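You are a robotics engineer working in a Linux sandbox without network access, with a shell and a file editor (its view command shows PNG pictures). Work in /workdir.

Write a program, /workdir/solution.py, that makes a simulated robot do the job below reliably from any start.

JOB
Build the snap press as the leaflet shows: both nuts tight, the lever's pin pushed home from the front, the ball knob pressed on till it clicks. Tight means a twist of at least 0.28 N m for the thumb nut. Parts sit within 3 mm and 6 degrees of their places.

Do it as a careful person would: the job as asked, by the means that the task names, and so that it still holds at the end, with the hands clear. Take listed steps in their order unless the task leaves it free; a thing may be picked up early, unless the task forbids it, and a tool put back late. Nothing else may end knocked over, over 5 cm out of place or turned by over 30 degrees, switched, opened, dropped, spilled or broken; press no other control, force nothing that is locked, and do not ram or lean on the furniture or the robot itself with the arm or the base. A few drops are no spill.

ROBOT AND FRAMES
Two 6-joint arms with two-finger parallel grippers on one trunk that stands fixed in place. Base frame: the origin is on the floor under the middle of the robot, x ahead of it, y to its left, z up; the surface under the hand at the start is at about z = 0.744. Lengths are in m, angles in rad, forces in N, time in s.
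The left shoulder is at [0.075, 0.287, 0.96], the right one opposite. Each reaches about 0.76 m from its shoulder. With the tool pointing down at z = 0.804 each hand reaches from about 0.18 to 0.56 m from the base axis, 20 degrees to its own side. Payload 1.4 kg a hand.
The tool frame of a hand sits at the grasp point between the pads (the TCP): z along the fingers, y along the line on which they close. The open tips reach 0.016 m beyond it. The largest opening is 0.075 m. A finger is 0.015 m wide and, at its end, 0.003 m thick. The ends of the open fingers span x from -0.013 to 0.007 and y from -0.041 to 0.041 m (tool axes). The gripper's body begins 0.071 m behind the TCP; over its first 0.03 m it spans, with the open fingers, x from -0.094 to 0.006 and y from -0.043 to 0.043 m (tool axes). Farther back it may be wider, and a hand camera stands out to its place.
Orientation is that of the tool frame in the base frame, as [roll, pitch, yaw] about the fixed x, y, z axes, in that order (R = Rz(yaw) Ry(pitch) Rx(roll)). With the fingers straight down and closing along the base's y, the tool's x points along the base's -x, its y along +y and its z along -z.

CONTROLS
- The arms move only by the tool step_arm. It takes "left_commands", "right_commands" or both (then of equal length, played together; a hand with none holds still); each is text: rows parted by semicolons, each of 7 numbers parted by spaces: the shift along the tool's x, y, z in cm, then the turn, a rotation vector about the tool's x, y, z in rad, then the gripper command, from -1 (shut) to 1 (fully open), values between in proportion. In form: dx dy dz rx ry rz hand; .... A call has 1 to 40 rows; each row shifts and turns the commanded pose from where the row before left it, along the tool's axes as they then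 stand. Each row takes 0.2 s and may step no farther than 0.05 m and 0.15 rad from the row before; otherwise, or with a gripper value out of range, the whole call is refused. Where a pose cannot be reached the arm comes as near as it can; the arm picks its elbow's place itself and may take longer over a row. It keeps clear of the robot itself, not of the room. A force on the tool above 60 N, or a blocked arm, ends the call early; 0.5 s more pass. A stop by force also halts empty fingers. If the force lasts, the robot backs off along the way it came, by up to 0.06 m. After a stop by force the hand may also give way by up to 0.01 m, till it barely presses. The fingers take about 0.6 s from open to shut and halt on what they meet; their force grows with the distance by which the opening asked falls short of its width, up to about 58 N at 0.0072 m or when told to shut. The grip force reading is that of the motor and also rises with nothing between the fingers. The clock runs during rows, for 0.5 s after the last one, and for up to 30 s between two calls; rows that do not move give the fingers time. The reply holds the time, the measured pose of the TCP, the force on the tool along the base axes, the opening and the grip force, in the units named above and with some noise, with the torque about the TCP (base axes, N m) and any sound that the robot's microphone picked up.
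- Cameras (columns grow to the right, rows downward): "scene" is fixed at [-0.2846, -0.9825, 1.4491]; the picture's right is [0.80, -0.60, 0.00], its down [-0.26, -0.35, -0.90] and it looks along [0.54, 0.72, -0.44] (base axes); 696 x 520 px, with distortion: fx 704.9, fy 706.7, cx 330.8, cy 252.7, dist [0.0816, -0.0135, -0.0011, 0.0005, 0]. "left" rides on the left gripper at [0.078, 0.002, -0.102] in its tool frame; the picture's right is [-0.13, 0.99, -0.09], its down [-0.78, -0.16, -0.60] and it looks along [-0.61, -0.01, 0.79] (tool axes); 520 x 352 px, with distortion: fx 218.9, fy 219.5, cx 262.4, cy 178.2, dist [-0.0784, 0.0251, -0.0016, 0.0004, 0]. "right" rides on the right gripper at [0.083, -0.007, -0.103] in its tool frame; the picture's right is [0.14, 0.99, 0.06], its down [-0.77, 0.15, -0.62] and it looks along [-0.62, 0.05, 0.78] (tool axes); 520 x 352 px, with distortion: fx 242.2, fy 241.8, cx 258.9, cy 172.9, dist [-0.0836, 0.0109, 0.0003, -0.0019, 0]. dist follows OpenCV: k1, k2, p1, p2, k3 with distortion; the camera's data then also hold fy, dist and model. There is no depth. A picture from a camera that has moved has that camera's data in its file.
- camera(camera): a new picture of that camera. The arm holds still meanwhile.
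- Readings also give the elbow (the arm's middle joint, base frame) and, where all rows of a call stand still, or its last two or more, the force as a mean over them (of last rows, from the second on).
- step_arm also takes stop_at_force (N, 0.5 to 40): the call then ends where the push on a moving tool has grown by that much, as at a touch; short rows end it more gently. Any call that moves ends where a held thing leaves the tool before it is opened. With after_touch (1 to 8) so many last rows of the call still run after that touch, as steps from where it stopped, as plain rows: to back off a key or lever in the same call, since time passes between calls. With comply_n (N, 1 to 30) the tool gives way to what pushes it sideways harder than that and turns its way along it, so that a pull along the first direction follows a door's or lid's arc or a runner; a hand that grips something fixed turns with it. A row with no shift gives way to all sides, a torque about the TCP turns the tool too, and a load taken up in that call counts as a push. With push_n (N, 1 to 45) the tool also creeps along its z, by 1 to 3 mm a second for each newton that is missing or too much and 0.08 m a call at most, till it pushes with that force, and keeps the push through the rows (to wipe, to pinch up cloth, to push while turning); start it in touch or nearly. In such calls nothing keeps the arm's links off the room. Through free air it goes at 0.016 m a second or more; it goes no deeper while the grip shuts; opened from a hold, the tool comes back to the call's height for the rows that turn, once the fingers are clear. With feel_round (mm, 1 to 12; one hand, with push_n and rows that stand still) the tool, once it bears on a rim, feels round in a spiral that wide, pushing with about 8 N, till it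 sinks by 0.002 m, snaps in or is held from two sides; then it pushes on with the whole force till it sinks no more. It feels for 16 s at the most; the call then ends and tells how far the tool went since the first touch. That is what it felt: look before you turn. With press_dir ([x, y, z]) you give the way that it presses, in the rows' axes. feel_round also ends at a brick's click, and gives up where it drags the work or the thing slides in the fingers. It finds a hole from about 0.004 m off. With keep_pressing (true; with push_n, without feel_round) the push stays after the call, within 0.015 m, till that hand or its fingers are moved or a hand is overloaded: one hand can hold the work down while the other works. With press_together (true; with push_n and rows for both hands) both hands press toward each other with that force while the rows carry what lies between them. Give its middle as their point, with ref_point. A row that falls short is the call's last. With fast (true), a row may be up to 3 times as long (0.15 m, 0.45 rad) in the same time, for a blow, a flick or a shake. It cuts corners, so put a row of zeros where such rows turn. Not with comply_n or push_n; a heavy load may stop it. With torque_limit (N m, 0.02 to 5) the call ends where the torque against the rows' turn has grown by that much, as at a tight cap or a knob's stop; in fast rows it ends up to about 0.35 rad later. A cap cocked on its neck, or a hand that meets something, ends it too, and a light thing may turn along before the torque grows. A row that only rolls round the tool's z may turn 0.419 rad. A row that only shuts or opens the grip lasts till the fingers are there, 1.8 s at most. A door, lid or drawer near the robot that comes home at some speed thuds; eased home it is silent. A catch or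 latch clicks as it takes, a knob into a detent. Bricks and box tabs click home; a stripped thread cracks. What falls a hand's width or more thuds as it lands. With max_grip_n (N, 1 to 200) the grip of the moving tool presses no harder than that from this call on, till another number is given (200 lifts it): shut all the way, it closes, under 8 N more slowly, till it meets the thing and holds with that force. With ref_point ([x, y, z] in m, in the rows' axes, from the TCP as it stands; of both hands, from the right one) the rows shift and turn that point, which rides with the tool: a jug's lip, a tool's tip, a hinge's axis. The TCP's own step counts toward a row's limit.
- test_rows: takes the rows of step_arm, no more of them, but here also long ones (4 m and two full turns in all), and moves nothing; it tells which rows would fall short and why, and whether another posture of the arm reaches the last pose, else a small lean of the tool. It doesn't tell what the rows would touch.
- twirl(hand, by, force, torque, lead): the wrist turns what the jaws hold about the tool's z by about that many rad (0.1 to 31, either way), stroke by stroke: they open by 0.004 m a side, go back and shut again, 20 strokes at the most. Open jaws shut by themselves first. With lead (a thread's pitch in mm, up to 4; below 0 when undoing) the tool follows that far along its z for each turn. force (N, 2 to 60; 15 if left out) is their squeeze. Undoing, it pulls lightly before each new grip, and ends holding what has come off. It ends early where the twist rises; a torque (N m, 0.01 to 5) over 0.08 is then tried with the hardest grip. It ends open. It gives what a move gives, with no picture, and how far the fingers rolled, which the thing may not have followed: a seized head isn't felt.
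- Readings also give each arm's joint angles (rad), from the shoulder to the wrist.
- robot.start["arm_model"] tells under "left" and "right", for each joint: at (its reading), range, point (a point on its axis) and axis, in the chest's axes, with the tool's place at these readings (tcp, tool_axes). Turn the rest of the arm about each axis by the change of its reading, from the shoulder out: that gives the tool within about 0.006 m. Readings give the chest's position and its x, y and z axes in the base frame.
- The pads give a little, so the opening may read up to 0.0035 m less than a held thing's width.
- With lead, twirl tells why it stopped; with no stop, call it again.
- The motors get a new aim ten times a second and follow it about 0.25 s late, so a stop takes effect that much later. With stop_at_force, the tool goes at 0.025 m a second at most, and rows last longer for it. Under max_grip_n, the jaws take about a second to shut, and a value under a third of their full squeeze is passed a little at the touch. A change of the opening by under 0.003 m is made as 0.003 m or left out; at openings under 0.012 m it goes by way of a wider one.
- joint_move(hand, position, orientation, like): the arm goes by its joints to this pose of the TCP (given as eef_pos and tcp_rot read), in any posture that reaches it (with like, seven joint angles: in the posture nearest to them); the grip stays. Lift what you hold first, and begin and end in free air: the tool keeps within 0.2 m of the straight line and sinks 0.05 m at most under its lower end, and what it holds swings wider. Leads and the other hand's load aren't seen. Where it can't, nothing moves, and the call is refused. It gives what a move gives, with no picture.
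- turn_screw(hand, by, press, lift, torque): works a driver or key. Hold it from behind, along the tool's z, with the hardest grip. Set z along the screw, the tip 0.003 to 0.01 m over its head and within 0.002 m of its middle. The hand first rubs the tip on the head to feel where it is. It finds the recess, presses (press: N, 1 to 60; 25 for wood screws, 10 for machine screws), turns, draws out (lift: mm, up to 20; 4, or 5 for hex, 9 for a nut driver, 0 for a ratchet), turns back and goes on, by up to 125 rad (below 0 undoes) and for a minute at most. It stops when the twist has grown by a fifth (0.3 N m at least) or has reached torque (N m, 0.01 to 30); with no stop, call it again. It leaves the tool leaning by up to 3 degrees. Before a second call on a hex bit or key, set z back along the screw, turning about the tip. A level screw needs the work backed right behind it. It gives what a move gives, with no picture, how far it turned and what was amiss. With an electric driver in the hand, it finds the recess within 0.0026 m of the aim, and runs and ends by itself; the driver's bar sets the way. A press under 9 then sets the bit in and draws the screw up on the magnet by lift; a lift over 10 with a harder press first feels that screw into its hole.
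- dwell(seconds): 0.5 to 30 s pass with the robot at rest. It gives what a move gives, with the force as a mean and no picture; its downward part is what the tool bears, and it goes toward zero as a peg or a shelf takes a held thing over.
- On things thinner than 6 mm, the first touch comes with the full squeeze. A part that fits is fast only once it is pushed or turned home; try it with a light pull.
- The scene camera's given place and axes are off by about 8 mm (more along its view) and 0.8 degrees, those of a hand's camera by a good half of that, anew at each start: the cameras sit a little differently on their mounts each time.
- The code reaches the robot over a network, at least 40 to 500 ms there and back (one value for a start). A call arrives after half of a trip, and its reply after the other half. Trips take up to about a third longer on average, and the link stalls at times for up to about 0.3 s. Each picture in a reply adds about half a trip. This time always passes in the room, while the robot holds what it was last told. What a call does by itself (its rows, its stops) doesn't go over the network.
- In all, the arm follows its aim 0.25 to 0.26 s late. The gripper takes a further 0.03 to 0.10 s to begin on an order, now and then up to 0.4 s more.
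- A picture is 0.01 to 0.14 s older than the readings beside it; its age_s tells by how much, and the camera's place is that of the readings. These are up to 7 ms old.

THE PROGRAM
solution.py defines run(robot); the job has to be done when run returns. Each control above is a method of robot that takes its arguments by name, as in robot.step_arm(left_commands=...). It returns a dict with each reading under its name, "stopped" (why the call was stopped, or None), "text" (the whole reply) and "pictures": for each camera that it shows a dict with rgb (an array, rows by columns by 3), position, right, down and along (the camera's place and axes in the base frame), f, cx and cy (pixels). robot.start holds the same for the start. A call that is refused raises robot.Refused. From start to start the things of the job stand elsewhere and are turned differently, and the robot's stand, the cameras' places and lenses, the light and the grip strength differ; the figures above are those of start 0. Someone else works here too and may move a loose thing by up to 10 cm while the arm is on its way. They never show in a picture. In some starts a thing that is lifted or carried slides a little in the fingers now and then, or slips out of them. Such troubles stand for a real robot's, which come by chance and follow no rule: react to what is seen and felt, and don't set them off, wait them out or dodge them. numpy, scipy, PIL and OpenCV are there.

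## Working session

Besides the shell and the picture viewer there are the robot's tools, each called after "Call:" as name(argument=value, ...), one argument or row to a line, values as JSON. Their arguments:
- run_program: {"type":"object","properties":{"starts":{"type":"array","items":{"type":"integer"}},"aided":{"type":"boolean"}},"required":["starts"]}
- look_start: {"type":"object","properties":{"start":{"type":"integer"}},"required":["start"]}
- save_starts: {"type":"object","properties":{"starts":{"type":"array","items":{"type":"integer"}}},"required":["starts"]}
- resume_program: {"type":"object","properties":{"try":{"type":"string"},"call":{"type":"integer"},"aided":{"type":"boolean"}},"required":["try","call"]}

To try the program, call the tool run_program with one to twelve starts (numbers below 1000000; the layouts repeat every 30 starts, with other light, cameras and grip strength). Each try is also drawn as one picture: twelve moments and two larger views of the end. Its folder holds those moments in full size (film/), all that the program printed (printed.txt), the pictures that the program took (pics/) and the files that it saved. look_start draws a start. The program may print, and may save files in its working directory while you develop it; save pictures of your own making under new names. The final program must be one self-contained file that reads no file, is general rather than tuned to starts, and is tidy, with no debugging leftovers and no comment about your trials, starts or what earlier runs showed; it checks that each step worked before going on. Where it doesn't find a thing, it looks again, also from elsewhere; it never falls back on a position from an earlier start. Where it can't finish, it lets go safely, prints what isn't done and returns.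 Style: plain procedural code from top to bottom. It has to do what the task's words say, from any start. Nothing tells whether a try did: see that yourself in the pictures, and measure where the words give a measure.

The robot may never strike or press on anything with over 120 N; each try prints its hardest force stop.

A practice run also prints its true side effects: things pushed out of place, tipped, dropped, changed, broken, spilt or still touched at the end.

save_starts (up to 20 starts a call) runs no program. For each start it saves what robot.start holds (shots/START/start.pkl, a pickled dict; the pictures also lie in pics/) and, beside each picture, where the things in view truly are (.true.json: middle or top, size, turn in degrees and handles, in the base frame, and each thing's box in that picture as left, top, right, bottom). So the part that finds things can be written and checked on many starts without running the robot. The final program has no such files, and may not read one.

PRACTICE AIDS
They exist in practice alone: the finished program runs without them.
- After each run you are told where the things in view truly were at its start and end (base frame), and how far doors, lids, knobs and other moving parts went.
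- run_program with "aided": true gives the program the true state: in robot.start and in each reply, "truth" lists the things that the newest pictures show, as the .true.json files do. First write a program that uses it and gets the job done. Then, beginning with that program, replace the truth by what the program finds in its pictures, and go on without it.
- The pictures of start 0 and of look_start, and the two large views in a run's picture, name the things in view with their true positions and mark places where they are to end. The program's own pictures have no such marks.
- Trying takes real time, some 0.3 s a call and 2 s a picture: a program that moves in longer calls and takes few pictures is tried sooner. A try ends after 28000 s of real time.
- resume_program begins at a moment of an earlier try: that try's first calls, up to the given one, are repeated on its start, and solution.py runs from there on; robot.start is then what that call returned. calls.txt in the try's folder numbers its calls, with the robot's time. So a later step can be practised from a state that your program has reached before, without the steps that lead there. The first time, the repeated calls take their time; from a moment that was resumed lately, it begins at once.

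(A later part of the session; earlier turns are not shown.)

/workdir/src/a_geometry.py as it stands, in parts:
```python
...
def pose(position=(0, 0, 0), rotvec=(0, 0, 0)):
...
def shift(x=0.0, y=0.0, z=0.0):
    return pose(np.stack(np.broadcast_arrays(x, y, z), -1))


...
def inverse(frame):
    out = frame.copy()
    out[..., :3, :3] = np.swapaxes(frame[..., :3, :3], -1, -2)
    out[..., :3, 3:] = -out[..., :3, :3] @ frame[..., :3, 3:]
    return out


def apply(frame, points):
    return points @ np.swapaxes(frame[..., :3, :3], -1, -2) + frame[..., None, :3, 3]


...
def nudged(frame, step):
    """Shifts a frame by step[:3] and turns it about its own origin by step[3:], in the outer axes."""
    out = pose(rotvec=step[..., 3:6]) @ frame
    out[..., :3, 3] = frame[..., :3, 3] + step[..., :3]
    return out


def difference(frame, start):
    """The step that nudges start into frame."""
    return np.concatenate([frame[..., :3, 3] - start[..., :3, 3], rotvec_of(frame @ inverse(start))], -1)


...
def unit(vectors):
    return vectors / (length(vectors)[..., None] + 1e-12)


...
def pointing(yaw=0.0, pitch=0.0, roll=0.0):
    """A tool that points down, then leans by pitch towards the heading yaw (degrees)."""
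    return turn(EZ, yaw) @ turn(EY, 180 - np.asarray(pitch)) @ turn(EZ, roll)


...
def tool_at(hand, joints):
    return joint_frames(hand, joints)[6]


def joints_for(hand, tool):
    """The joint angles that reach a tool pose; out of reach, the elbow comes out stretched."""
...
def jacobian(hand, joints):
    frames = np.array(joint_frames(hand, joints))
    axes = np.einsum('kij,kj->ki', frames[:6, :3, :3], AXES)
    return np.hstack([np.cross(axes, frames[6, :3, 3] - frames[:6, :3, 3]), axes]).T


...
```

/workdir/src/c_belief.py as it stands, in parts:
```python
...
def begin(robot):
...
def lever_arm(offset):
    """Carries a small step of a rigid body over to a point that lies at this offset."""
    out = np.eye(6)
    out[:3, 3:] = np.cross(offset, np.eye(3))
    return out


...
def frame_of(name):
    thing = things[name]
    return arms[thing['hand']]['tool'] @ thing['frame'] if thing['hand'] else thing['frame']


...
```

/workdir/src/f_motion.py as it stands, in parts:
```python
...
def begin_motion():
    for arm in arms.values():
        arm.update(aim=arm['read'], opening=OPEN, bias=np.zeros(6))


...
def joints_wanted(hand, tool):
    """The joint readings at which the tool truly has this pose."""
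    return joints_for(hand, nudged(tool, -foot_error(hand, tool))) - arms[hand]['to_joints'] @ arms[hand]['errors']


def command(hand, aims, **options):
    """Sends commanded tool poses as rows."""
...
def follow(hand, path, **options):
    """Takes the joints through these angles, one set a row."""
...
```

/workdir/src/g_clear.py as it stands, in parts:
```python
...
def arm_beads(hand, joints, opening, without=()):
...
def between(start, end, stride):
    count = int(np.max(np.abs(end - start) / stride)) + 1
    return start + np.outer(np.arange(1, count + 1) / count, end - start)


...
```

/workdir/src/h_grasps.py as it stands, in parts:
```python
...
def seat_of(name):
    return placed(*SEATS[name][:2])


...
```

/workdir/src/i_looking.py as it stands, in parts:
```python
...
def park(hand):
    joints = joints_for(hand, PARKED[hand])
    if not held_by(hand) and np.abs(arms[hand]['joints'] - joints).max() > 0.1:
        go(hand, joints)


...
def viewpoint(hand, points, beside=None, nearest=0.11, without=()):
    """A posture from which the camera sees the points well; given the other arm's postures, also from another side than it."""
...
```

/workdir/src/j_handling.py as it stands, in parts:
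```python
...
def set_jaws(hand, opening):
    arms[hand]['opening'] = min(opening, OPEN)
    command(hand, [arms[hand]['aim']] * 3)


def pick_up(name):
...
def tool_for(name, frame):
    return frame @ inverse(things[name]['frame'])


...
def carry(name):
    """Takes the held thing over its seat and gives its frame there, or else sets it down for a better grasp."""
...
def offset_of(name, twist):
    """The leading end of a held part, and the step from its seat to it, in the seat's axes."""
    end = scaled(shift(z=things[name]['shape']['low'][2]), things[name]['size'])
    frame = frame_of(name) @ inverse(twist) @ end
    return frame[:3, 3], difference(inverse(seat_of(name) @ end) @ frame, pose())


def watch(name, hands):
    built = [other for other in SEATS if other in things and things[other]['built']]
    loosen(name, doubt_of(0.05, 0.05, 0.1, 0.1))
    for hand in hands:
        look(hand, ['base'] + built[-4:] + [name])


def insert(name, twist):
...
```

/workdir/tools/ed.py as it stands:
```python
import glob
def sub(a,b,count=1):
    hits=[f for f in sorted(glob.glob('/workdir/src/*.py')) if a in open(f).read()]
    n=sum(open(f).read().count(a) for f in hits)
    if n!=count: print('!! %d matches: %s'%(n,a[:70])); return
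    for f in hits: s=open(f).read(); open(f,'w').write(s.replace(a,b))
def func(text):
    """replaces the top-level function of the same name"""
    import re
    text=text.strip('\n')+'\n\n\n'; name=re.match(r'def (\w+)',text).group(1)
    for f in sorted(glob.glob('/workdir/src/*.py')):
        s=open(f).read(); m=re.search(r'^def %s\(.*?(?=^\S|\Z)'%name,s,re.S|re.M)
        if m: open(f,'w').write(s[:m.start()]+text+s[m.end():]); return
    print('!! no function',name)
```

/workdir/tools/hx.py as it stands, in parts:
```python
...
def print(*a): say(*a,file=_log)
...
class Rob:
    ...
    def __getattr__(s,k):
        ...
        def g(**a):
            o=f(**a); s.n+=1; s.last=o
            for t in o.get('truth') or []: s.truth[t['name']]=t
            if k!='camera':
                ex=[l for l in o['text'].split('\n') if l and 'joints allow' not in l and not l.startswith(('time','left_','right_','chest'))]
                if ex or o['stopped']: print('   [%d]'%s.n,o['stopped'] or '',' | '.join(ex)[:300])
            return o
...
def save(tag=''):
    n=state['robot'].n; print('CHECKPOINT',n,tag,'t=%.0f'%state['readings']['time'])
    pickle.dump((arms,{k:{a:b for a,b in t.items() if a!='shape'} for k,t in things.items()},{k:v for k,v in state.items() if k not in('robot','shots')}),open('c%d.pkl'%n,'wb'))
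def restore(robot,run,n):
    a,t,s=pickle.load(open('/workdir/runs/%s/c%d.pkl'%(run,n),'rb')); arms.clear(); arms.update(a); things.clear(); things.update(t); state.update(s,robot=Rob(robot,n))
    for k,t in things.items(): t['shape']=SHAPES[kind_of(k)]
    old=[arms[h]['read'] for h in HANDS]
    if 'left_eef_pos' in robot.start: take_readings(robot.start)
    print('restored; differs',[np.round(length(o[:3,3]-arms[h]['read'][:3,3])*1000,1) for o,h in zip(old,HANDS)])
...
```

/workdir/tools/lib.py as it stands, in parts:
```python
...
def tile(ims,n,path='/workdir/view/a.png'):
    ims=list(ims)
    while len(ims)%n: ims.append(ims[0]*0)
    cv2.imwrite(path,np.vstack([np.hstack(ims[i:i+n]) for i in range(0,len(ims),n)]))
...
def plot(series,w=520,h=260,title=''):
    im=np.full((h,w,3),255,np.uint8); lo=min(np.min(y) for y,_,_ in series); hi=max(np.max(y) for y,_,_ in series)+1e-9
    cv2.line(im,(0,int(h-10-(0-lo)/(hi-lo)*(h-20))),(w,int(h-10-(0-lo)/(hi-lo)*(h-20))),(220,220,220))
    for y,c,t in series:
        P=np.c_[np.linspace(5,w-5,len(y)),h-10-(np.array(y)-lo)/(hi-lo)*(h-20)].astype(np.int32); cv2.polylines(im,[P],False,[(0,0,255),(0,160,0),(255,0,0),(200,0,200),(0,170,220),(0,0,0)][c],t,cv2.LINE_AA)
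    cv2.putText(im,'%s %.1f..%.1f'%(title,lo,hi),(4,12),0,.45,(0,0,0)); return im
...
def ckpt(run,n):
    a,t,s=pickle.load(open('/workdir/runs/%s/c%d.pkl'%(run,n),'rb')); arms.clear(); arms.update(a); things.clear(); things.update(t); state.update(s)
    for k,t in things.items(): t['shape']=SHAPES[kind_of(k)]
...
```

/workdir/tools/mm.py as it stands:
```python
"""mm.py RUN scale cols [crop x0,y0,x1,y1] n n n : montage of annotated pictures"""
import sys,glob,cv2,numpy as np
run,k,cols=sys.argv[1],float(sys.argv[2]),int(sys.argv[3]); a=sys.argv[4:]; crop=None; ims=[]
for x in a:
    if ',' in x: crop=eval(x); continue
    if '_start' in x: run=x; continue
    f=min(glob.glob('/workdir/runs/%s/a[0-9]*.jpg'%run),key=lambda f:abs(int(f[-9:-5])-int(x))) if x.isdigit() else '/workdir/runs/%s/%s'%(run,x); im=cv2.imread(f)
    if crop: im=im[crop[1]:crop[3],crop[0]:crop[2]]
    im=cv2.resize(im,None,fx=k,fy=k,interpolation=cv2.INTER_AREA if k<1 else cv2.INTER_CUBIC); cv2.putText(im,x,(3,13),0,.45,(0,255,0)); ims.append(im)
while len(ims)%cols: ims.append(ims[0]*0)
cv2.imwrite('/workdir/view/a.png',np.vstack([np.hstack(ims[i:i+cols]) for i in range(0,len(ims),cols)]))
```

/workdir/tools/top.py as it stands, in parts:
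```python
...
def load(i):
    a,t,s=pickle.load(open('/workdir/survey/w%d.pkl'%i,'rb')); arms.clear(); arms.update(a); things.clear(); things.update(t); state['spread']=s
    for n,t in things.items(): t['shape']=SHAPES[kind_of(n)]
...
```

View /workdir/runs/021_start16/film.png

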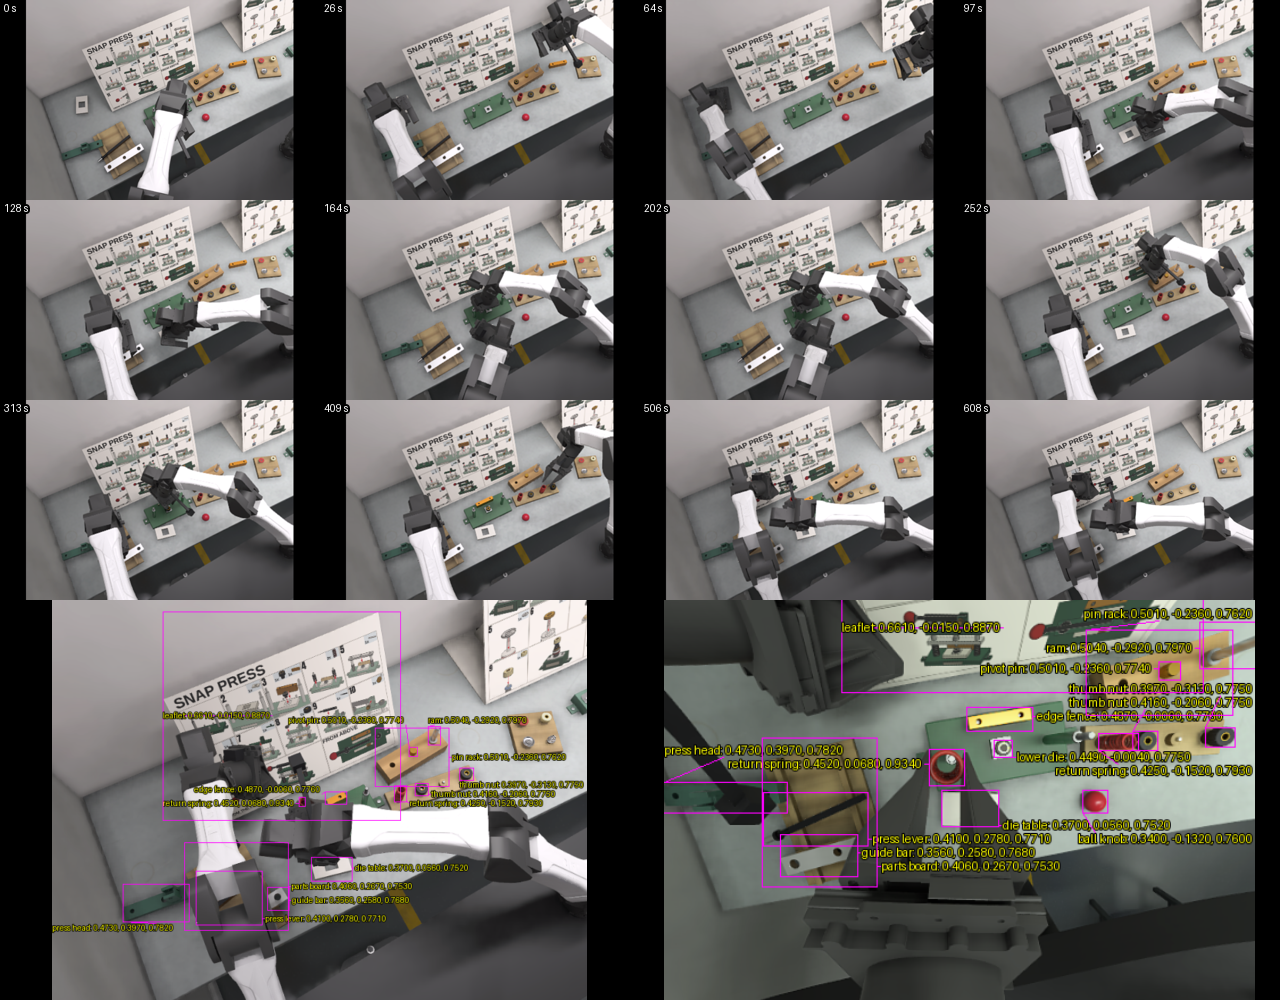

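```bash
cd /workdir; python - <<'E'
s=open('tools/hx.py').read()
s=s.replace("('time','left_','right_','chest')","('time','left_','right_','chest','stops so far','head pan')")
open('tools/hx.py','w').write(s)
E
cp solution.py tools/driver.py
cat > solution.py <<'E'
import sys; sys.path.insert(0,'/workdir/tools')
from hx import *
def run(robot):
    begin(Rob(robot)); begin_motion()
    which=int(abs(robot.start['right_eef_pos'][0])*1e4)
    follow('left',between(arms['left']['joints'],joints_for('left',PARKED['left']),STRIDE))
    h='right'; a=arms[h]; T0=shift(0.42,-0.05,0.93)@pointing(30,25); q0=joints_for(h,T0)
    follow(h,between(a['joints'],q0,STRIDE))
    D={}
    def rec(key,aims):
        command(h,aims); D.setdefault(key,[]).append((joints_for(h,a['aim']),joints_for(h,a['read']),a['force'],a['torque'],state['readings']['time']))
    import os
    k=0
    while True:
        try: os.mkdir('/tmp/slot22_%d'%k); break
        except FileExistsError: k+=1
        except Exception: k=which; break
    for key in [('z',0),(1,3),(2,4),('x',5)][k%4]:
        if key in('z','x'):
            f=lambda s: pose((EZ if key=='z' else EX)*-s*0.4*MM)@T0
        else: f=lambda s: tool_at(h,q0+np.eye(6)[key]*s*0.001)
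        command(h,[f(-40)]*3); command(h,[f(-30),f(-20),f(-10),f(0)])
        for s in list(range(1,26))+list(range(24,-20,-1)): rec(key,[f(s)])
    pickle.dump(D,open('D.pkl','wb')); say(k,list(D))
E
```

```text
(no output)
```

Call:
run_program(
  starts=[0,30,60,90],
)

```text
start 0: the program ran to its end; ended at 134 s after 144 calls; force stops 0; side effects: none; picture: runs/022_start0/film.png
truly, at the start (base frame, m): die table middle [0.597, 0.305, 0.751], turned -5.0 degrees; edge fence middle [0.438, -0.405, 0.757], turned 146.0 degrees; lower die middle [0.462, -0.139, 0.778], turned -177.0 degrees; return spring middle [0.35, -0.187, 0.791], turned -85.0 degrees; return spring middle [0.359, -0.294, 0.791], turned -85.0 degrees; guide bar middle [0.271, 0.33, 0.768], turned 93.0 degrees; ram middle [0.437, -0.247, 0.796], turned -131.0 degrees; press head middle [0.529, 0.374, 0.758], turned 97.0 degrees; press lever middle [0.356, 0.339, 0.771], turned 48.0 degrees; pivot pin middle [0.45, -0.193, 0.772], turned -35.0 degrees; thumb nut middle [0.355, -0.24, 0.773], turned -68.0 degrees; thumb nut middle [0.364, -0.347, 0.773], turned -134.0 degrees; ball knob middle [0.293, -0.218, 0.759], turned -75.0 degrees; peg board middle [0.357, -0.267, 0.758], turned -85.0 degrees; pin rack middle [0.45, -0.193, 0.761], turned -103.0 degrees; parts board middle [0.366, 0.322, 0.753], turned -85.0 degrees
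truly, at the end (base frame, m): die table middle [0.597, 0.305, 0.751], turned -5.0 degrees; edge fence middle [0.438, -0.405, 0.757], turned 146.0 degrees; lower die middle [0.462, -0.139, 0.778], turned -177.0 degrees; return spring middle [0.35, -0.187, 0.791], turned -85.0 degrees; return spring middle [0.359, -0.294, 0.791], turned -85.0 degrees; guide bar middle [0.271, 0.33, 0.768], turned 93.0 degrees; ram middle [0.437, -0.247, 0.796], turned -131.0 degrees; press head middle [0.529, 0.374, 0.758], turned 97.0 degrees; press lever middle [0.356, 0.339, 0.771], turned 48.0 degrees; pivot pin middle [0.45, -0.193, 0.772], turned -35.0 degrees; thumb nut middle [0.355, -0.24, 0.773], turned -68.0 degrees; thumb nut middle [0.364, -0.347, 0.773], turned -134.0 degrees; ball knob middle [0.293, -0.218, 0.759], turned -75.0 degrees; leaflet middle [0.605, 0.029, 0.871], turned -89.0 degrees; pin rack middle [0.45, -0.193, 0.761], turned -103.0 degrees; peg board middle [0.357, -0.267, 0.758], turned -85.0 degrees
1 [1, 3]

start 30: the program ran to its end; ended at 118 s after 144 calls; force stops 0; side effects: none; picture: runs/022_start30/film.png
truly, at the start (base frame, m): die table middle [0.597, 0.305, 0.751], turned -5.0 degrees; edge fence middle [0.438, -0.405, 0.757], turned 146.0 degrees; lower die middle [0.462, -0.139, 0.778], turned -177.0 degrees; return spring middle [0.35, -0.187, 0.791], turned -85.0 degrees; return spring middle [0.359, -0.294, 0.791], turned -85.0 degrees; guide bar middle [0.271, 0.33, 0.768], turned 93.0 degrees; ram middle [0.437, -0.247, 0.796], turned -131.0 degrees; press head middle [0.543, 0.369, 0.758], turned 91.0 degrees; press lever middle [0.356, 0.339, 0.771], turned 48.0 degrees; pivot pin middle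 [0.45, -0.193, 0.772], turned -35.0 degrees; thumb nut middle [0.355, -0.24, 0.773], turned -68.0 degrees; thumb nut middle [0.364, -0.347, 0.773], turned -134.0 degrees; ball knob middle [0.293, -0.218, 0.759], turned -75.0 degrees; peg board middle [0.357, -0.267, 0.758], turned -85.0 degrees; pin rack middle [0.45, -0.193, 0.761], turned -103.0 degrees; leaflet middle [0.605, 0.029, 0.871], turned -89.0 degrees
truly, at the end (base frame, m): die table middle [0.597, 0.305, 0.751], turned -5.0 degrees; edge fence middle [0.438, -0.405, 0.757], turned 146.0 degrees; lower die middle [0.462, -0.139, 0.778], turned -177.0 degrees; return spring middle [0.35, -0.187, 0.791], turned -85.0 degrees; return spring middle [0.359, -0.294, 0.791], turned -85.0 degrees; guide bar middle [0.271, 0.33, 0.768], turned 93.0 degrees; ram middle [0.437, -0.247, 0.796], turned -131.0 degrees; press head middle [0.543, 0.369, 0.758], turned 91.0 degrees; press lever middle [0.356, 0.339, 0.771], turned 48.0 degrees; pivot pin middle [0.45, -0.193, 0.772], turned -35.0 degrees; thumb nut middle [0.355, -0.24, 0.773], turned -68.0 degrees; thumb nut middle [0.364, -0.347, 0.773], turned -134.0 degrees; ball knob middle [0.293, -0.218, 0.759], turned -75.0 degrees; leaflet middle [0.605, 0.029, 0.871], turned -89.0 degrees; pin rack middle [0.45, -0.193, 0.761], turned -103.0 degrees; peg board middle [0.357, -0.267, 0.758], turned -85.0 degrees
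0 ['z', 0]

start 60: the program ran to its end; ended at 129 s after 144 calls; force stops 0; side effects: none; picture: runs/022_start60/film.png
truly, at the start (base frame, m): die table middle [0.597, 0.305, 0.751], turned -5.0 degrees; edge fence middle [0.438, -0.405, 0.757], turned 146.0 degrees; lower die middle [0.462, -0.139, 0.778], turned -177.0 degrees; return spring middle [0.35, -0.187, 0.791], turned -85.0 degrees; return spring middle [0.359, -0.294, 0.791], turned -85.0 degrees; guide bar middle [0.271, 0.33, 0.768], turned 93.0 degrees; ram middle [0.437, -0.247, 0.796], turned -131.0 degrees; press head middle [0.527, 0.374, 0.758], turned 97.0 degrees; press lever middle [0.356, 0.339, 0.771], turned 48.0 degrees; pivot pin middle [0.45, -0.193, 0.772], turned -35.0 degrees; thumb nut middle [0.355, -0.24, 0.773], turned -68.0 degrees; thumb nut middle [0.364, -0.347, 0.773], turned -134.0 degrees; ball knob middle [0.293, -0.218, 0.759], turned -75.0 degrees; peg board middle [0.357, -0.267, 0.758], turned -85.0 degrees; pin rack middle [0.45, -0.193, 0.761], turned -103.0 degrees; leaflet middle [0.605, 0.029, 0.871], turned -89.0 degrees
truly, at the end (base frame, m): die table middle [0.597, 0.305, 0.751], turned -5.0 degrees; edge fence middle [0.438, -0.405, 0.757], turned 146.0 degrees; lower die middle [0.462, -0.139, 0.778], turned -177.0 degrees; return spring middle [0.35, -0.187, 0.791], turned -85.0 degrees; return spring middle [0.359, -0.294, 0.791], turned -85.0 degrees; guide bar middle [0.271, 0.33, 0.768], turned 93.0 degrees; ram middle [0.437, -0.247, 0.796], turned -131.0 degrees; press head middle [0.527, 0.374, 0.758], turned 97.0 degrees; press lever middle [0.356, 0.339, 0.771], turned 48.0 degrees; pivot pin middle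 [0.45, -0.193, 0.772], turned -35.0 degrees; thumb nut middle [0.355, -0.24, 0.773], turned -68.0 degrees; thumb nut middle [0.364, -0.347, 0.773], turned -134.0 degrees; ball knob middle [0.293, -0.218, 0.759], turned -75.0 degrees; pin rack middle [0.45, -0.193, 0.761], turned -103.0 degrees; leaflet middle [0.605, 0.029, 0.871], turned -89.0 degrees; peg board middle [0.357, -0.267, 0.758], turned -85.0 degrees
3 ['x', 5]

start 90: the program ran to its end; ended at 119 s after 144 calls; force stops 0; side effects: none; picture: runs/022_start90/film.png
truly, at the start (base frame, m): die table middle [0.597, 0.305, 0.751], turned -5.0 degrees; edge fence middle [0.438, -0.405, 0.757], turned 146.0 degrees; lower die middle [0.462, -0.139, 0.778], turned -177.0 degrees; return spring middle [0.35, -0.187, 0.791], turned -85.0 degrees; return spring middle [0.359, -0.294, 0.791], turned -85.0 degrees; guide bar middle [0.271, 0.33, 0.768], turned 93.0 degrees; ram middle [0.437, -0.247, 0.796], turned -131.0 degrees; press head middle [0.526, 0.374, 0.758], turned 97.0 degrees; press lever middle [0.356, 0.339, 0.771], turned 48.0 degrees; pivot pin middle [0.45, -0.193, 0.772], turned -35.0 degrees; thumb nut middle [0.355, -0.24, 0.773], turned -68.0 degrees; thumb nut middle [0.364, -0.347, 0.773], turned -134.0 degrees; ball knob middle [0.293, -0.218, 0.759], turned -75.0 degrees; peg board middle [0.357, -0.267, 0.758], turned -85.0 degrees; pin rack middle [0.45, -0.193, 0.761], turned -103.0 degrees; leaflet middle [0.605, 0.029, 0.871], turned -89.0 degrees
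truly, at the end (base frame, m): die table middle [0.597, 0.305, 0.751], turned -5.0 degrees; edge fence middle [0.438, -0.405, 0.757], turned 146.0 degrees; lower die middle [0.462, -0.139, 0.778], turned -177.0 degrees; return spring middle [0.35, -0.187, 0.791], turned -85.0 degrees; return spring middle [0.359, -0.294, 0.791], turned -85.0 degrees; guide bar middle [0.271, 0.33, 0.768], turned 93.0 degrees; ram middle [0.437, -0.247, 0.796], turned -131.0 degrees; press head middle [0.526, 0.374, 0.758], turned 97.0 degrees; press lever middle [0.356, 0.339, 0.771], turned 48.0 degrees; pivot pin middle [0.45, -0.193, 0.772], turned -35.0 degrees; thumb nut middle [0.355, -0.24, 0.773], turned -68.0 degrees; thumb nut middle [0.364, -0.347, 0.773], turned -134.0 degrees; ball knob middle [0.293, -0.218, 0.759], turned -75.0 degrees; pin rack middle [0.45, -0.193, 0.761], turned -103.0 degrees; leaflet middle [0.605, 0.029, 0.871], turned -89.0 degrees; peg board middle [0.357, -0.267, 0.758], turned -85.0 degrees
2 [2, 4]
```

```bash
cd /workdir/tools; python - <<'E'
from lib import *
D={}
for f in glob.glob('/workdir/runs/022*/D.pkl'): D.update(pickle.load(open(f,'rb')))
ims=[]
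for k in [0,1,2,3,4,5,'x','z']:
    c=np.array([d[0] for d in D[k]]); q=np.array([d[1] for d in D[k]])
    ser=[((q[:,j]-c[0,j])*1000,j,2) for j in range(6)]+[((c[:,j]-c[0,j])*1000,j,1) for j in range(6)]
    ims.append(plot(ser,400,330,str(k)))
tile(ims,4)
E
```

```text
(no output)
```

View /workdir/view/a.png

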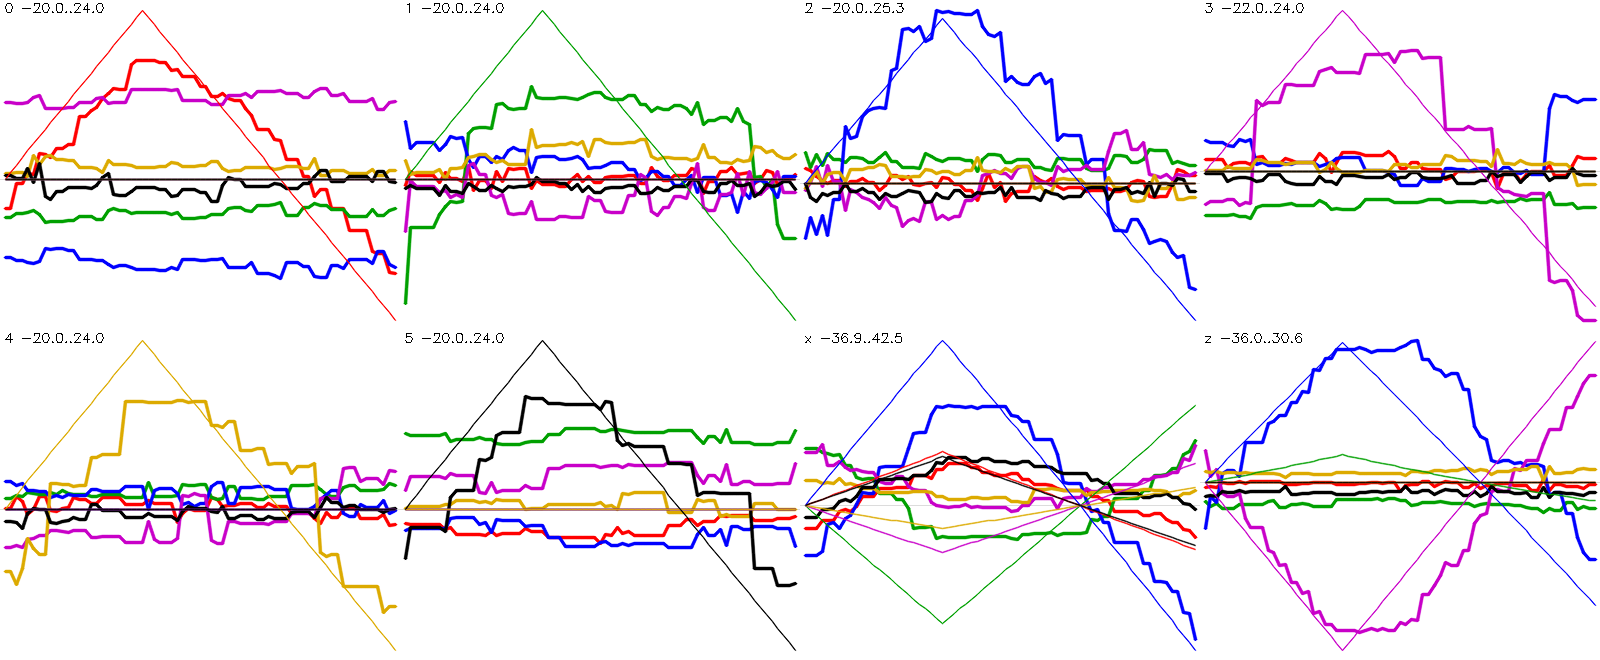

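```bash
cd /workdir/tools
python - <<'E'
from ed import *
func('''
def follow(hand, path, load=None):
    """Takes the joints through these angles, one set a row, while their extra torques rise to the load."""
    arm = arms[hand]
    heading = np.clip(np.diff(np.vstack([arm['joints'], path]), axis=0) / 0.001, -1, 1)
    loads = np.linspace(arm['load'], np.zeros(6) if load is None else load, len(path) + 1)[1:]
    aims = tool_at(hand, path + arm['bias'] + heading * FRICTION + loads / STIFFNESS)
    done = command(hand, [*aims, aims[-1]])
    if done and load is None and not arm['load'].any():
        arm['bias'] = np.clip(arm['bias'] + 0.2 * (path[-1] - arm['joints']), -0.02, 0.02)
    arm['load'], arm['heading'] = loads[-1], heading[-1]
    return done
''')
sub("bias=np.zeros(6))","bias=np.zeros(6), load=np.zeros(6))")
func('''
def glide(hand, tool, stride=0.012, load=None):
    """Moves the tool straight to a pose."""
    start = arms[hand]['tool']
    steps = between(np.zeros(6), difference(tool, start), stride * np.array([1, 1, 1, 8, 8, 8]))
    return follow(hand, joints_wanted(hand, nudged(start, steps)), load)


def torques_for(hand, point, force, torque=(0, 0, 0)):
    arm = arms[hand]
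    return np.r_[force, torque] @ lever_arm(point - arm['tool'][:3, 3]) @ jacobian(hand, arm['joints'])
''')
E
sed -i "s/    old=\[arms/    for a in arms.values(): a.setdefault('load',np.zeros(6))\n    old=[arms/" hx.py
cat > ../solution.py <<'E'
import sys; sys.path.insert(0,'/workdir/tools')
from hx import *
def run(robot):
    restore(robot,'021_start16',162); name='lower die'; things['die table'].update(lost=True,built=False)
    for h in HANDS: park(h)
    hand=pick_up(name); twist=carry(name); arm=arms[hand]; other=OTHER[hand]; form=things[name]['shape']; s=things[name]['size']
    mouth=SEATS[name][2][0]*s*MM; end=shift(z=form['low'][2]*s*MM)
    def over(xy,h,lean=np.zeros(3)): return tool_for(name,seat_of(name)@shift(*xy[:2],h)@end@pose(rotvec=lean)@inverse(end)@twist)
    go(hand,joints_wanted(hand,over((0,0),mouth+.018))); watch(name,[hand]); glide(hand,over((0,0),mouth+.008),.003)
    set_jaws(other,.008); pts=apply(frame_of(name),form['rim'][:,:3]*MM)
    go(other,viewpoint(other,pts,joints_wanted(hand,over((0,0),np.linspace(0,mouth+.01,3))),.12,[name]))
    watch(name,[other,hand,other]); save('ready')
    R=seat_of(name)[:3,:3]; out=unit((R.T@(seat_of(name)[:3,3]-FOOT[hand]))*(1,1,0))
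    for tilt,sg,P in((6,1,3),(6,-1,3),(3,1,3),(0,1,3)):
      for e in(0,1,-1,2,-2):
        u=out*sg; v=np.cross(EZ,u); lean=v*tilt*DEG; o=lambda: (np.array([u,v,EZ])@offset_of(name,twist)[1][:3]*1000).round(1)
        st=v*e*MM-u*.003
        glide(hand,over(st,mouth+.008,lean),.004); glide(hand,over(st,mouth+.003,lean),.003); watch(name,[hand]); L=[o()]
        for k in range(8):
            glide(hand,over(st+u*k*.001,mouth-.001,lean),.003,torques_for(hand,offset_of(name,twist)[0],R@(u*.3*k-EZ*P))); L.append(o())
            if L[-1][2]<mouth*1000-3 or L[-1][0]>3: break
        say(tilt,sg,e,'IN' if L[-1][2]<mouth*1000-3 else 'no',' '.join('%g,%g,%g'%tuple(l) for l in L))
        glide(hand,over(offset_of(name,twist)[1],mouth+.006,lean),.004)
    for e in(1,-2):
        glide(hand,over((0,e*MM),mouth+.008),.004); glide(hand,over((0,e*MM),mouth+.002),.003); t=state['readings']['time']
        command(hand,[arm['aim']]*2,push_n=8,feel_round=8,press_dir=list(-arm['aim'][2,:3]))
        say(o(),state['readings']['time']-t,[l for l in state['readings']['text'].split('\n') if not l.startswith(('left_','right_','chest'))])
        arm['aim']=arm['read']; command(hand,[shift(z=.02)@arm['aim']]*2); say(o()); break
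E
```

```text
(no output)
```

Call:
resume_program(
  try="021_start16",
  call=162,
)

```text
start 16: the program ran to its end; ended at 523 s after 185 calls; force stops 1, the hardest at 60 N; side effects: press die is still touched; picture: runs/023_start16/film.png
truly, at the start (base frame, m): die table middle [0.665, 0.318, 0.752], turned -22.0 degrees; edge fence middle [0.49, -0.409, 0.758], turned 74.0 degrees; lower die middle [0.497, -0.179, 0.779], turned -158.0 degrees; return spring middle [0.425, -0.152, 0.793], turned -100.0 degrees; return spring middle [0.407, -0.26, 0.793], turned -100.0 degrees; guide bar middle [0.356, 0.258, 0.768], turned 93.0 degrees; ram middle [0.504, -0.292, 0.797], turned -127.0 degrees; press head middle [0.473, 0.397, 0.782], turned -100.0 degrees; press lever middle [0.41, 0.278, 0.771], turned 86.0 degrees; pivot pin middle [0.501, -0.236, 0.774], turned -54.0 degrees; thumb nut middle [0.416, -0.206, 0.775], turned -41.0 degrees; thumb nut middle [0.397, -0.313, 0.775], turned 111.0 degrees; ball knob middle [0.34, -0.132, 0.76], turned -83.0 degrees; cone spring middle [0.375, -0.535, 0.775], turned -114.0 degrees; tension disc middle [0.396, -0.487, 0.769], turned -114.0 degrees; tension nut middle [0.426, -0.558, 0.773], turned -114.0 degrees
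truly, at the end (base frame, m): die table middle [0.37, 0.056, 0.752], turned -105.0 degrees; edge fence middle [0.49, -0.409, 0.758], turned 74.0 degrees; lower die middle [0.449, -0.004, 0.783], turned -157.0 degrees; return spring middle [0.425, -0.152, 0.793], turned -100.0 degrees; guide bar middle [0.356, 0.258, 0.768], turned 93.0 degrees; ram middle [0.504, -0.292, 0.797], turned -127.0 degrees; press head middle [0.473, 0.397, 0.782], turned -100.0 degrees; press lever middle [0.41, 0.278, 0.771], turned 86.0 degrees; pivot pin middle [0.501, -0.236, 0.774], turned -54.0 degrees; ball knob middle [0.34, -0.132, 0.76], turned -83.0 degrees; leaflet middle [0.661, -0.015, 0.887], turned -93.0 degrees; parts board middle [0.406, 0.267, 0.753], turned -89.0 degrees; peg board middle [0.411, -0.233, 0.759], turned -100.0 degrees; pin rack middle [0.501, -0.236, 0.762], turned -87.0 degrees
6 1 0 IN -6.8,1.8,13.7 -8.5,1.7,12.8 -8.8,1.6,12.5 -9.4,1.6,10.9 -9.1,1.5,12.3 -8.4,1.4,13.1 -10.3,1.7,10.6 -3,0.2,2.6
6 1 1 IN -2,0.8,4.8 -3,0.5,2.2
6 1 -1 no -8.5,0.7,13.3 -8.9,0.7,12.8 -9.2,0.7,12.9 -10.5,0.6,11.7 -9.2,0.6,13.1 -8.1,0.5,12.8 -9.7,0.5,12.8 -8.7,0.4,13 -9.2,0.4,12.9
6 1 2 no -13.9,1.9,13.4 -14.5,1.5,13.1 -13.9,1.5,13.2 -14.8,1.5,12.8 -13.9,1.4,13.1 -14.1,1.4,13.1 -14.4,1.4,12.9 -13.4,1.4,12.9 -13.2,1.4,12.9
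6 1 -2 no -12.9,1.8,12.7 -13,1.4,11.9 -12.5,1.2,11.6 -13.8,0.1,12.4 -13.4,0.1,12.2 -12.9,0.1,12.2 -14,0.1,11.7 -12.3,-0,12.6 -13.4,-0,12.3
6 -1 0 no 9.5,-1.2,12 9.8,-1.2,11.3
6 -1 1 IN -1.5,0.9,10.1 -0.5,0.1,5.1
6 -1 -1 IN -0.7,-0,8.6 -0.6,-0,3.4
6 -1 2 IN -2.8,2.3,13.1 -2.1,2.4,10.4 -2.1,2.4,10.6 0.1,2.1,10.4 0.1,1.9,10.1 0.4,1.2,8.2
6 -1 -2 IN -4.8,-0.7,14.7 -1.1,-0.6,3.2
3 1 0 no -6.2,1,12 -6.2,0.3,11.4 -6,0.3,11.4 -6.1,0.3,11.6 -6.2,0.3,11.9 -6.1,0.3,12.1 -0,0.1,11.1 0.3,0.1,10.6 0.3,0.1,11
3 1 1 IN -3.7,2.4,12.1 -1.7,2.2,10.5 -2.1,2.1,10.8 -2.6,1.9,11 -3.1,1.9,11.4 -3.1,1.8,11.5 -2.4,1.8,11.5 0.8,0.4,0.1
3 1 -1 IN 0.5,-0.2,7.4 -1,-0.3,-1.1
3 1 2 IN 0.5,0.2,7.6 0.6,0.2,-0.7
3 1 -2 IN 0.1,-0.1,-0.2 0.6,-0.3,-0.5
0 1 0 IN 0.3,0,7.6 0.2,0.6,4.9
0 1 1 no -8,0,11.2 -8.1,0.1,10.6 -7.6,0.8,10.5 2.8,0.5,10.4 4.7,0.5,10
0 1 -1 IN -4.6,-1.3,15.1 -4.4,-1.3,10.3 -4.4,-1.1,10.4 -4.2,-1.1,10.4 -4,-1.1,10.3 1.5,-1.2,9.4
0 1 2 no -3.9,1.4,12.3 -6.5,1.5,10.1 -4.4,1.8,9.9 -2,2.1,10.6 1.2,2,9.8 3.2,2,9.8
0 1 -2 IN -4.2,-1.6,13.9 -2.1,-2,9.8 -2.6,-2.1,10.5 -0.9,-2.1,10.3 1.6,-2.2,9.1
[ 0.6 -0.  -1.4] 4.2000000000000455 ['time: 521.5', "right joints allow a turn about the tool's z of: [1.571, -2.618]", 'the right tool went since the first touch: [0.0022, 0.0003, -0.0119]', 'stops so far: 1, the hardest at 60 N', 'stopped in row 2 (right hand): it sank and bears again, or is held from two sides; the commanded pose is now the measured one']
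[ 1.4 -0.1  4.7]
```

```bash
cd /workdir; grep CHECK runs/023_start16/log.txt; wc -l runs/023_start16/calls.txt; tail -1 runs/023_start16/calls.txt | cut -c1-100
cat > solution.py <<'E'
import sys; sys.path.insert(0,'/workdir/tools')
from hx import *
def run(robot):
    n=int(glob.glob('/workdir/runs/023_start16/c*.pkl')[0].split('/c')[-1][:-4]); restore(robot,'023_start16',n); name='lower die'
    hand=things[name]['hand']; twist=carry(name); arm=arms[hand]; other=OTHER[hand]; form=things[name]['shape']; s=things[name]['size']
    mouth=SEATS[name][2][0]*s*MM; end=shift(z=form['low'][2]*s*MM)
    def over(xy,h,lean=np.zeros(3)): return tool_for(name,seat_of(name)@shift(*xy[:2],h)@end@pose(rotvec=lean)@inverse(end)@twist)
    o=lambda: (offset_of(name,twist)[1][:3]*1000).round(1)
    k=0
    for P,W in((8,8),(4,12),(8,12)):
      for e in(1,1.5,2,2,3,3,4):
        k+=1; xy=e*MM*np.array([np.cos(2.4*k),np.sin(2.4*k)])
        glide(hand,over(xy,mouth+.012),.004); watch(name,[hand]); glide(hand,over(xy,mouth+.003),.003); t=state['readings']['time']; a=o()
        command(hand,[arm['aim']]*2,push_n=P,feel_round=W,press_dir=list(-arm['aim'][2,:3]))
        say(P,W,a,o(),'%.0fs'%(state['readings']['time']-t),arm['force'],str(state['readings']['stopped']).split(':',1)[-1].split(';')[0][:60])
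        arm['aim']=arm['read']; command(hand,[shift(z=z)@arm['aim'] for z in(.01,.02,.03,.04,.04)])
E
```

```text
CHECKPOINT 185 ready t=276
347 runs/023_start16/calls.txt
347 522.8 s step_arm
```

Call:
resume_program(
  try="023_start16",
  call=185,
)

```text
start 16: the program ran to its end; ended at 790 s after 105 calls; force stops 0; side effects: press die is still touched; picture: runs/024_start16/film.png
truly, at the start (base frame, m): die table middle [0.665, 0.318, 0.752], turned -22.0 degrees; edge fence middle [0.49, -0.409, 0.758], turned 74.0 degrees; lower die middle [0.497, -0.179, 0.779], turned -158.0 degrees; return spring middle [0.425, -0.152, 0.793], turned -100.0 degrees; return spring middle [0.407, -0.26, 0.793], turned -100.0 degrees; guide bar middle [0.356, 0.258, 0.768], turned 93.0 degrees; ram middle [0.504, -0.292, 0.797], turned -127.0 degrees; press head middle [0.473, 0.397, 0.782], turned -100.0 degrees; press lever middle [0.41, 0.278, 0.771], turned 86.0 degrees; pivot pin middle [0.501, -0.236, 0.774], turned -54.0 degrees; thumb nut middle [0.416, -0.206, 0.775], turned -41.0 degrees; thumb nut middle [0.397, -0.313, 0.775], turned 111.0 degrees; ball knob middle [0.34, -0.132, 0.76], turned -83.0 degrees; cone spring middle [0.375, -0.535, 0.775], turned -114.0 degrees; tension disc middle [0.396, -0.487, 0.769], turned -114.0 degrees; tension nut middle [0.426, -0.558, 0.773], turned -114.0 degrees
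truly, at the end (base frame, m): die table middle [0.37, 0.056, 0.752], turned -105.0 degrees; edge fence middle [0.49, -0.409, 0.758], turned 74.0 degrees; lower die middle [0.45, -0.004, 0.81], turned -171.0 degrees; return spring middle [0.425, -0.152, 0.793], turned -100.0 degrees; guide bar middle [0.356, 0.258, 0.768], turned 93.0 degrees; ram middle [0.504, -0.292, 0.797], turned -127.0 degrees; press head middle [0.473, 0.397, 0.782], turned -100.0 degrees; press lever middle [0.41, 0.278, 0.771], turned 86.0 degrees; pivot pin middle [0.501, -0.236, 0.774], turned -54.0 degrees; thumb nut middle [0.416, -0.206, 0.775], turned -41.0 degrees; ball knob middle [0.34, -0.132, 0.76], turned -83.0 degrees; leaflet middle [0.661, -0.015, 0.887], turned -93.0 degrees; parts board middle [0.406, 0.267, 0.753], turned -89.0 degrees; peg board middle [0.411, -0.233, 0.759], turned -100.0 degrees; pin rack middle [0.501, -0.236, 0.762], turned -87.0 degrees
8 8 [-0.4  0.4 19.1] [ 0.9  3.8 11.7] 18s [-0.48 -0.85  7.47] None
8 8 [ -8.5 -19.6   1.3] [-10.3 -19.3  -0.8] 18s [-0.85 -2.12  7.73] None
8 8 [-12.2 -19.8   2.4] [-12.7 -17.9  -1.3] 18s [-1.59 -4.96  7.56] None
8 8 [-13.5 -19.6   2.5] [-12.9 -17.9  -0.9] 18s [-1.7  -7.54  7.56] None
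8 8 [-11.9 -19.5  -0.5] [-12.7 -19.1  -1.6] 18s [-1.76 -8.69  7.16] None
8 8 [ 1.  41.4 16. ] [-5.4 31.5 -0.8] 19s [-3.43 -6.8   6.96] None
8 8 [15.3 28.3 -0.5] [20.1 32.3 -2.5] 19s [-1.54 -1.31  7.41] None
4 12 [-4.6 18.   2.3] [-4.1 17.8 -1.1] 19s [-0.04  3.69  3.85] None
4 12 [ -7.6 -31.9  10.3] [ -7.2 -29.6  -2.9] 19s [ 0.08 -0.03  3.87] None
4 12 [  5.1 -12.2  13.9] [  6.5 -10.1  10.6] 18s [-0.07 -0.21  4.07] None
4 12 [ 2.3 -9.8 10.7] [ 0.5 -8.4 10.4] 18s [-0.1  -0.23  4.31] None
4 12 [-5.9 -6.2 14.3] [-3.8 -5.4 10.7] 18s [-0.06 -0.24  4.02] None
4 12 [-1.3 -4.9 14.8] [-0.4 -5.5 10.4] 18s [-0.16 -0.3   4.  ] None
4 12 [-1.1 -1.  15.7] [ 0.9 -0.1 -1.5] 12s [-0.25 -0.58  3.7 ]  it sank and bears again, or is held from two sides
8 12 [ 3.   6.6 19.4] [ 3.   7.9 10. ] 18s [-0.71 -1.04  7.3 ] None
8 12 [-8.  11.7  9.8] [-9.  13.5  9.2] 18s [-0.67 -0.75  7.63] None
8 12 [-11.6   7.    9.8] [-13.5   7.7   9.2] 18s [-1.02 -0.85  7.7 ] None
8 12 [-0.4  3.3  9.8] [-1.9  5.2  9.1] 17s [-0.78 -0.96  7.64] None
8 12 [-4.2  4.1  9.9] [-6.2  4.7  9.1] 18s [-0.68 -0.85  7.62] None
8 12 [-6.   0.3  9.9] [-7.   1.7  9.5] 18s [-0.8  -0.53  7.53] None
8 12 [ 0.9 -3.2  9.5] [ 1.8 -0.2 -2.4] 15s [-0.93 -1.22  7.37]  it sank and bears again, or is held from two sides
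```

```bash
cd /workdir; python tools/mm.py 021_start16 0.45 3 43 46 48
```

```text
(no output)
```

View /workdir/view/a.png

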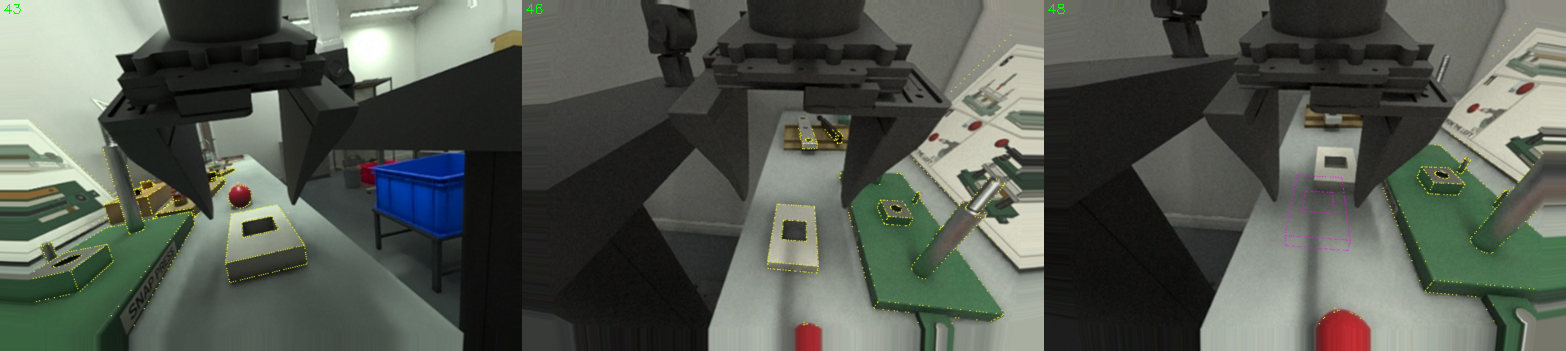

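```bash
cd /workdir/tools; python - <<'E'
from lib import *
ckpt('021_start20',82)
c,r=arm_beads('right',arms['right']['joints'][None],0.008); d,s=arm_beads('left',arms['left']['joints'][None],0.05)
G=cdist(c[0],d[0])-r[:,None]-s; i,j=np.unravel_index(G.argmin(),G.shape); print(G.min(),i,j,len(FINGER_BEADS)*2,len(PALM_BEADS),r[i],s[j],c[0,i],d[0,j])
print(state['readings']['text'][-700:]); print([k for k in state['readings']])
E
```

```text
0.017479814067785364 84 87 64 12 0.036000000000000004 0.04 [0.254 0.118 1.171] [0.28  0.208 1.171]
, 1.993, 0.499, 1.234, -1.147]
left_elbow: [0.1861, 0.2468, 1.197]
right_eef_pos: [0.3737, 0.0141, 1.0489]
right_tcp_rot: [-2.066, 0.389, -1.876]
right_ft_force: [-0.7, 0.3, 1.4]
right_ft_torque: [0.03, 0.06, 0.07]
right_width: 0.0074
right_grip_force: 0.0
right_joint angles: [1.122, 0.367, 0.0, 1.471, 0.698, 2.578, -0.25]
right_elbow: [0.11, -0.1969, 1.2059]
right hand out of reach, approached as far as the arm can: row 29 (row 29: the arm would meet the other arm; short by 0.027 m and 0.07 rad)
right joints allow a turn about the tool's z of: [2.269, 0.0]
chest position: [-0.0001, 0.0002, 0.9601]
chest axes: [[1.0, 0.0, 0.0], [0.0, 1.0, 0.0], [0.0, 0.0, 1.0]]
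head pan, tilt: [0.152, 0.925]
['stopped', 'text', 'time', 'left_eef_pos', 'left_tcp_rot', 'left_ft_force', 'left_ft_torque', 'left_width', 'left_grip_force', 'left_joint angles', 'left_elbow', 'right_eef_pos', 'right_tcp_rot', 'right_ft_force', 'right_ft_torque', 'right_width', 'right_grip_force', 'right_joint angles', 'right_elbow', 'right hand out of reach, approached as far as the arm can', "right joints allow a turn about the tool's z of", 'chest position', 'chest axes', 'head pan, tilt', 'pictures', 'left_links', 'right_links']
```

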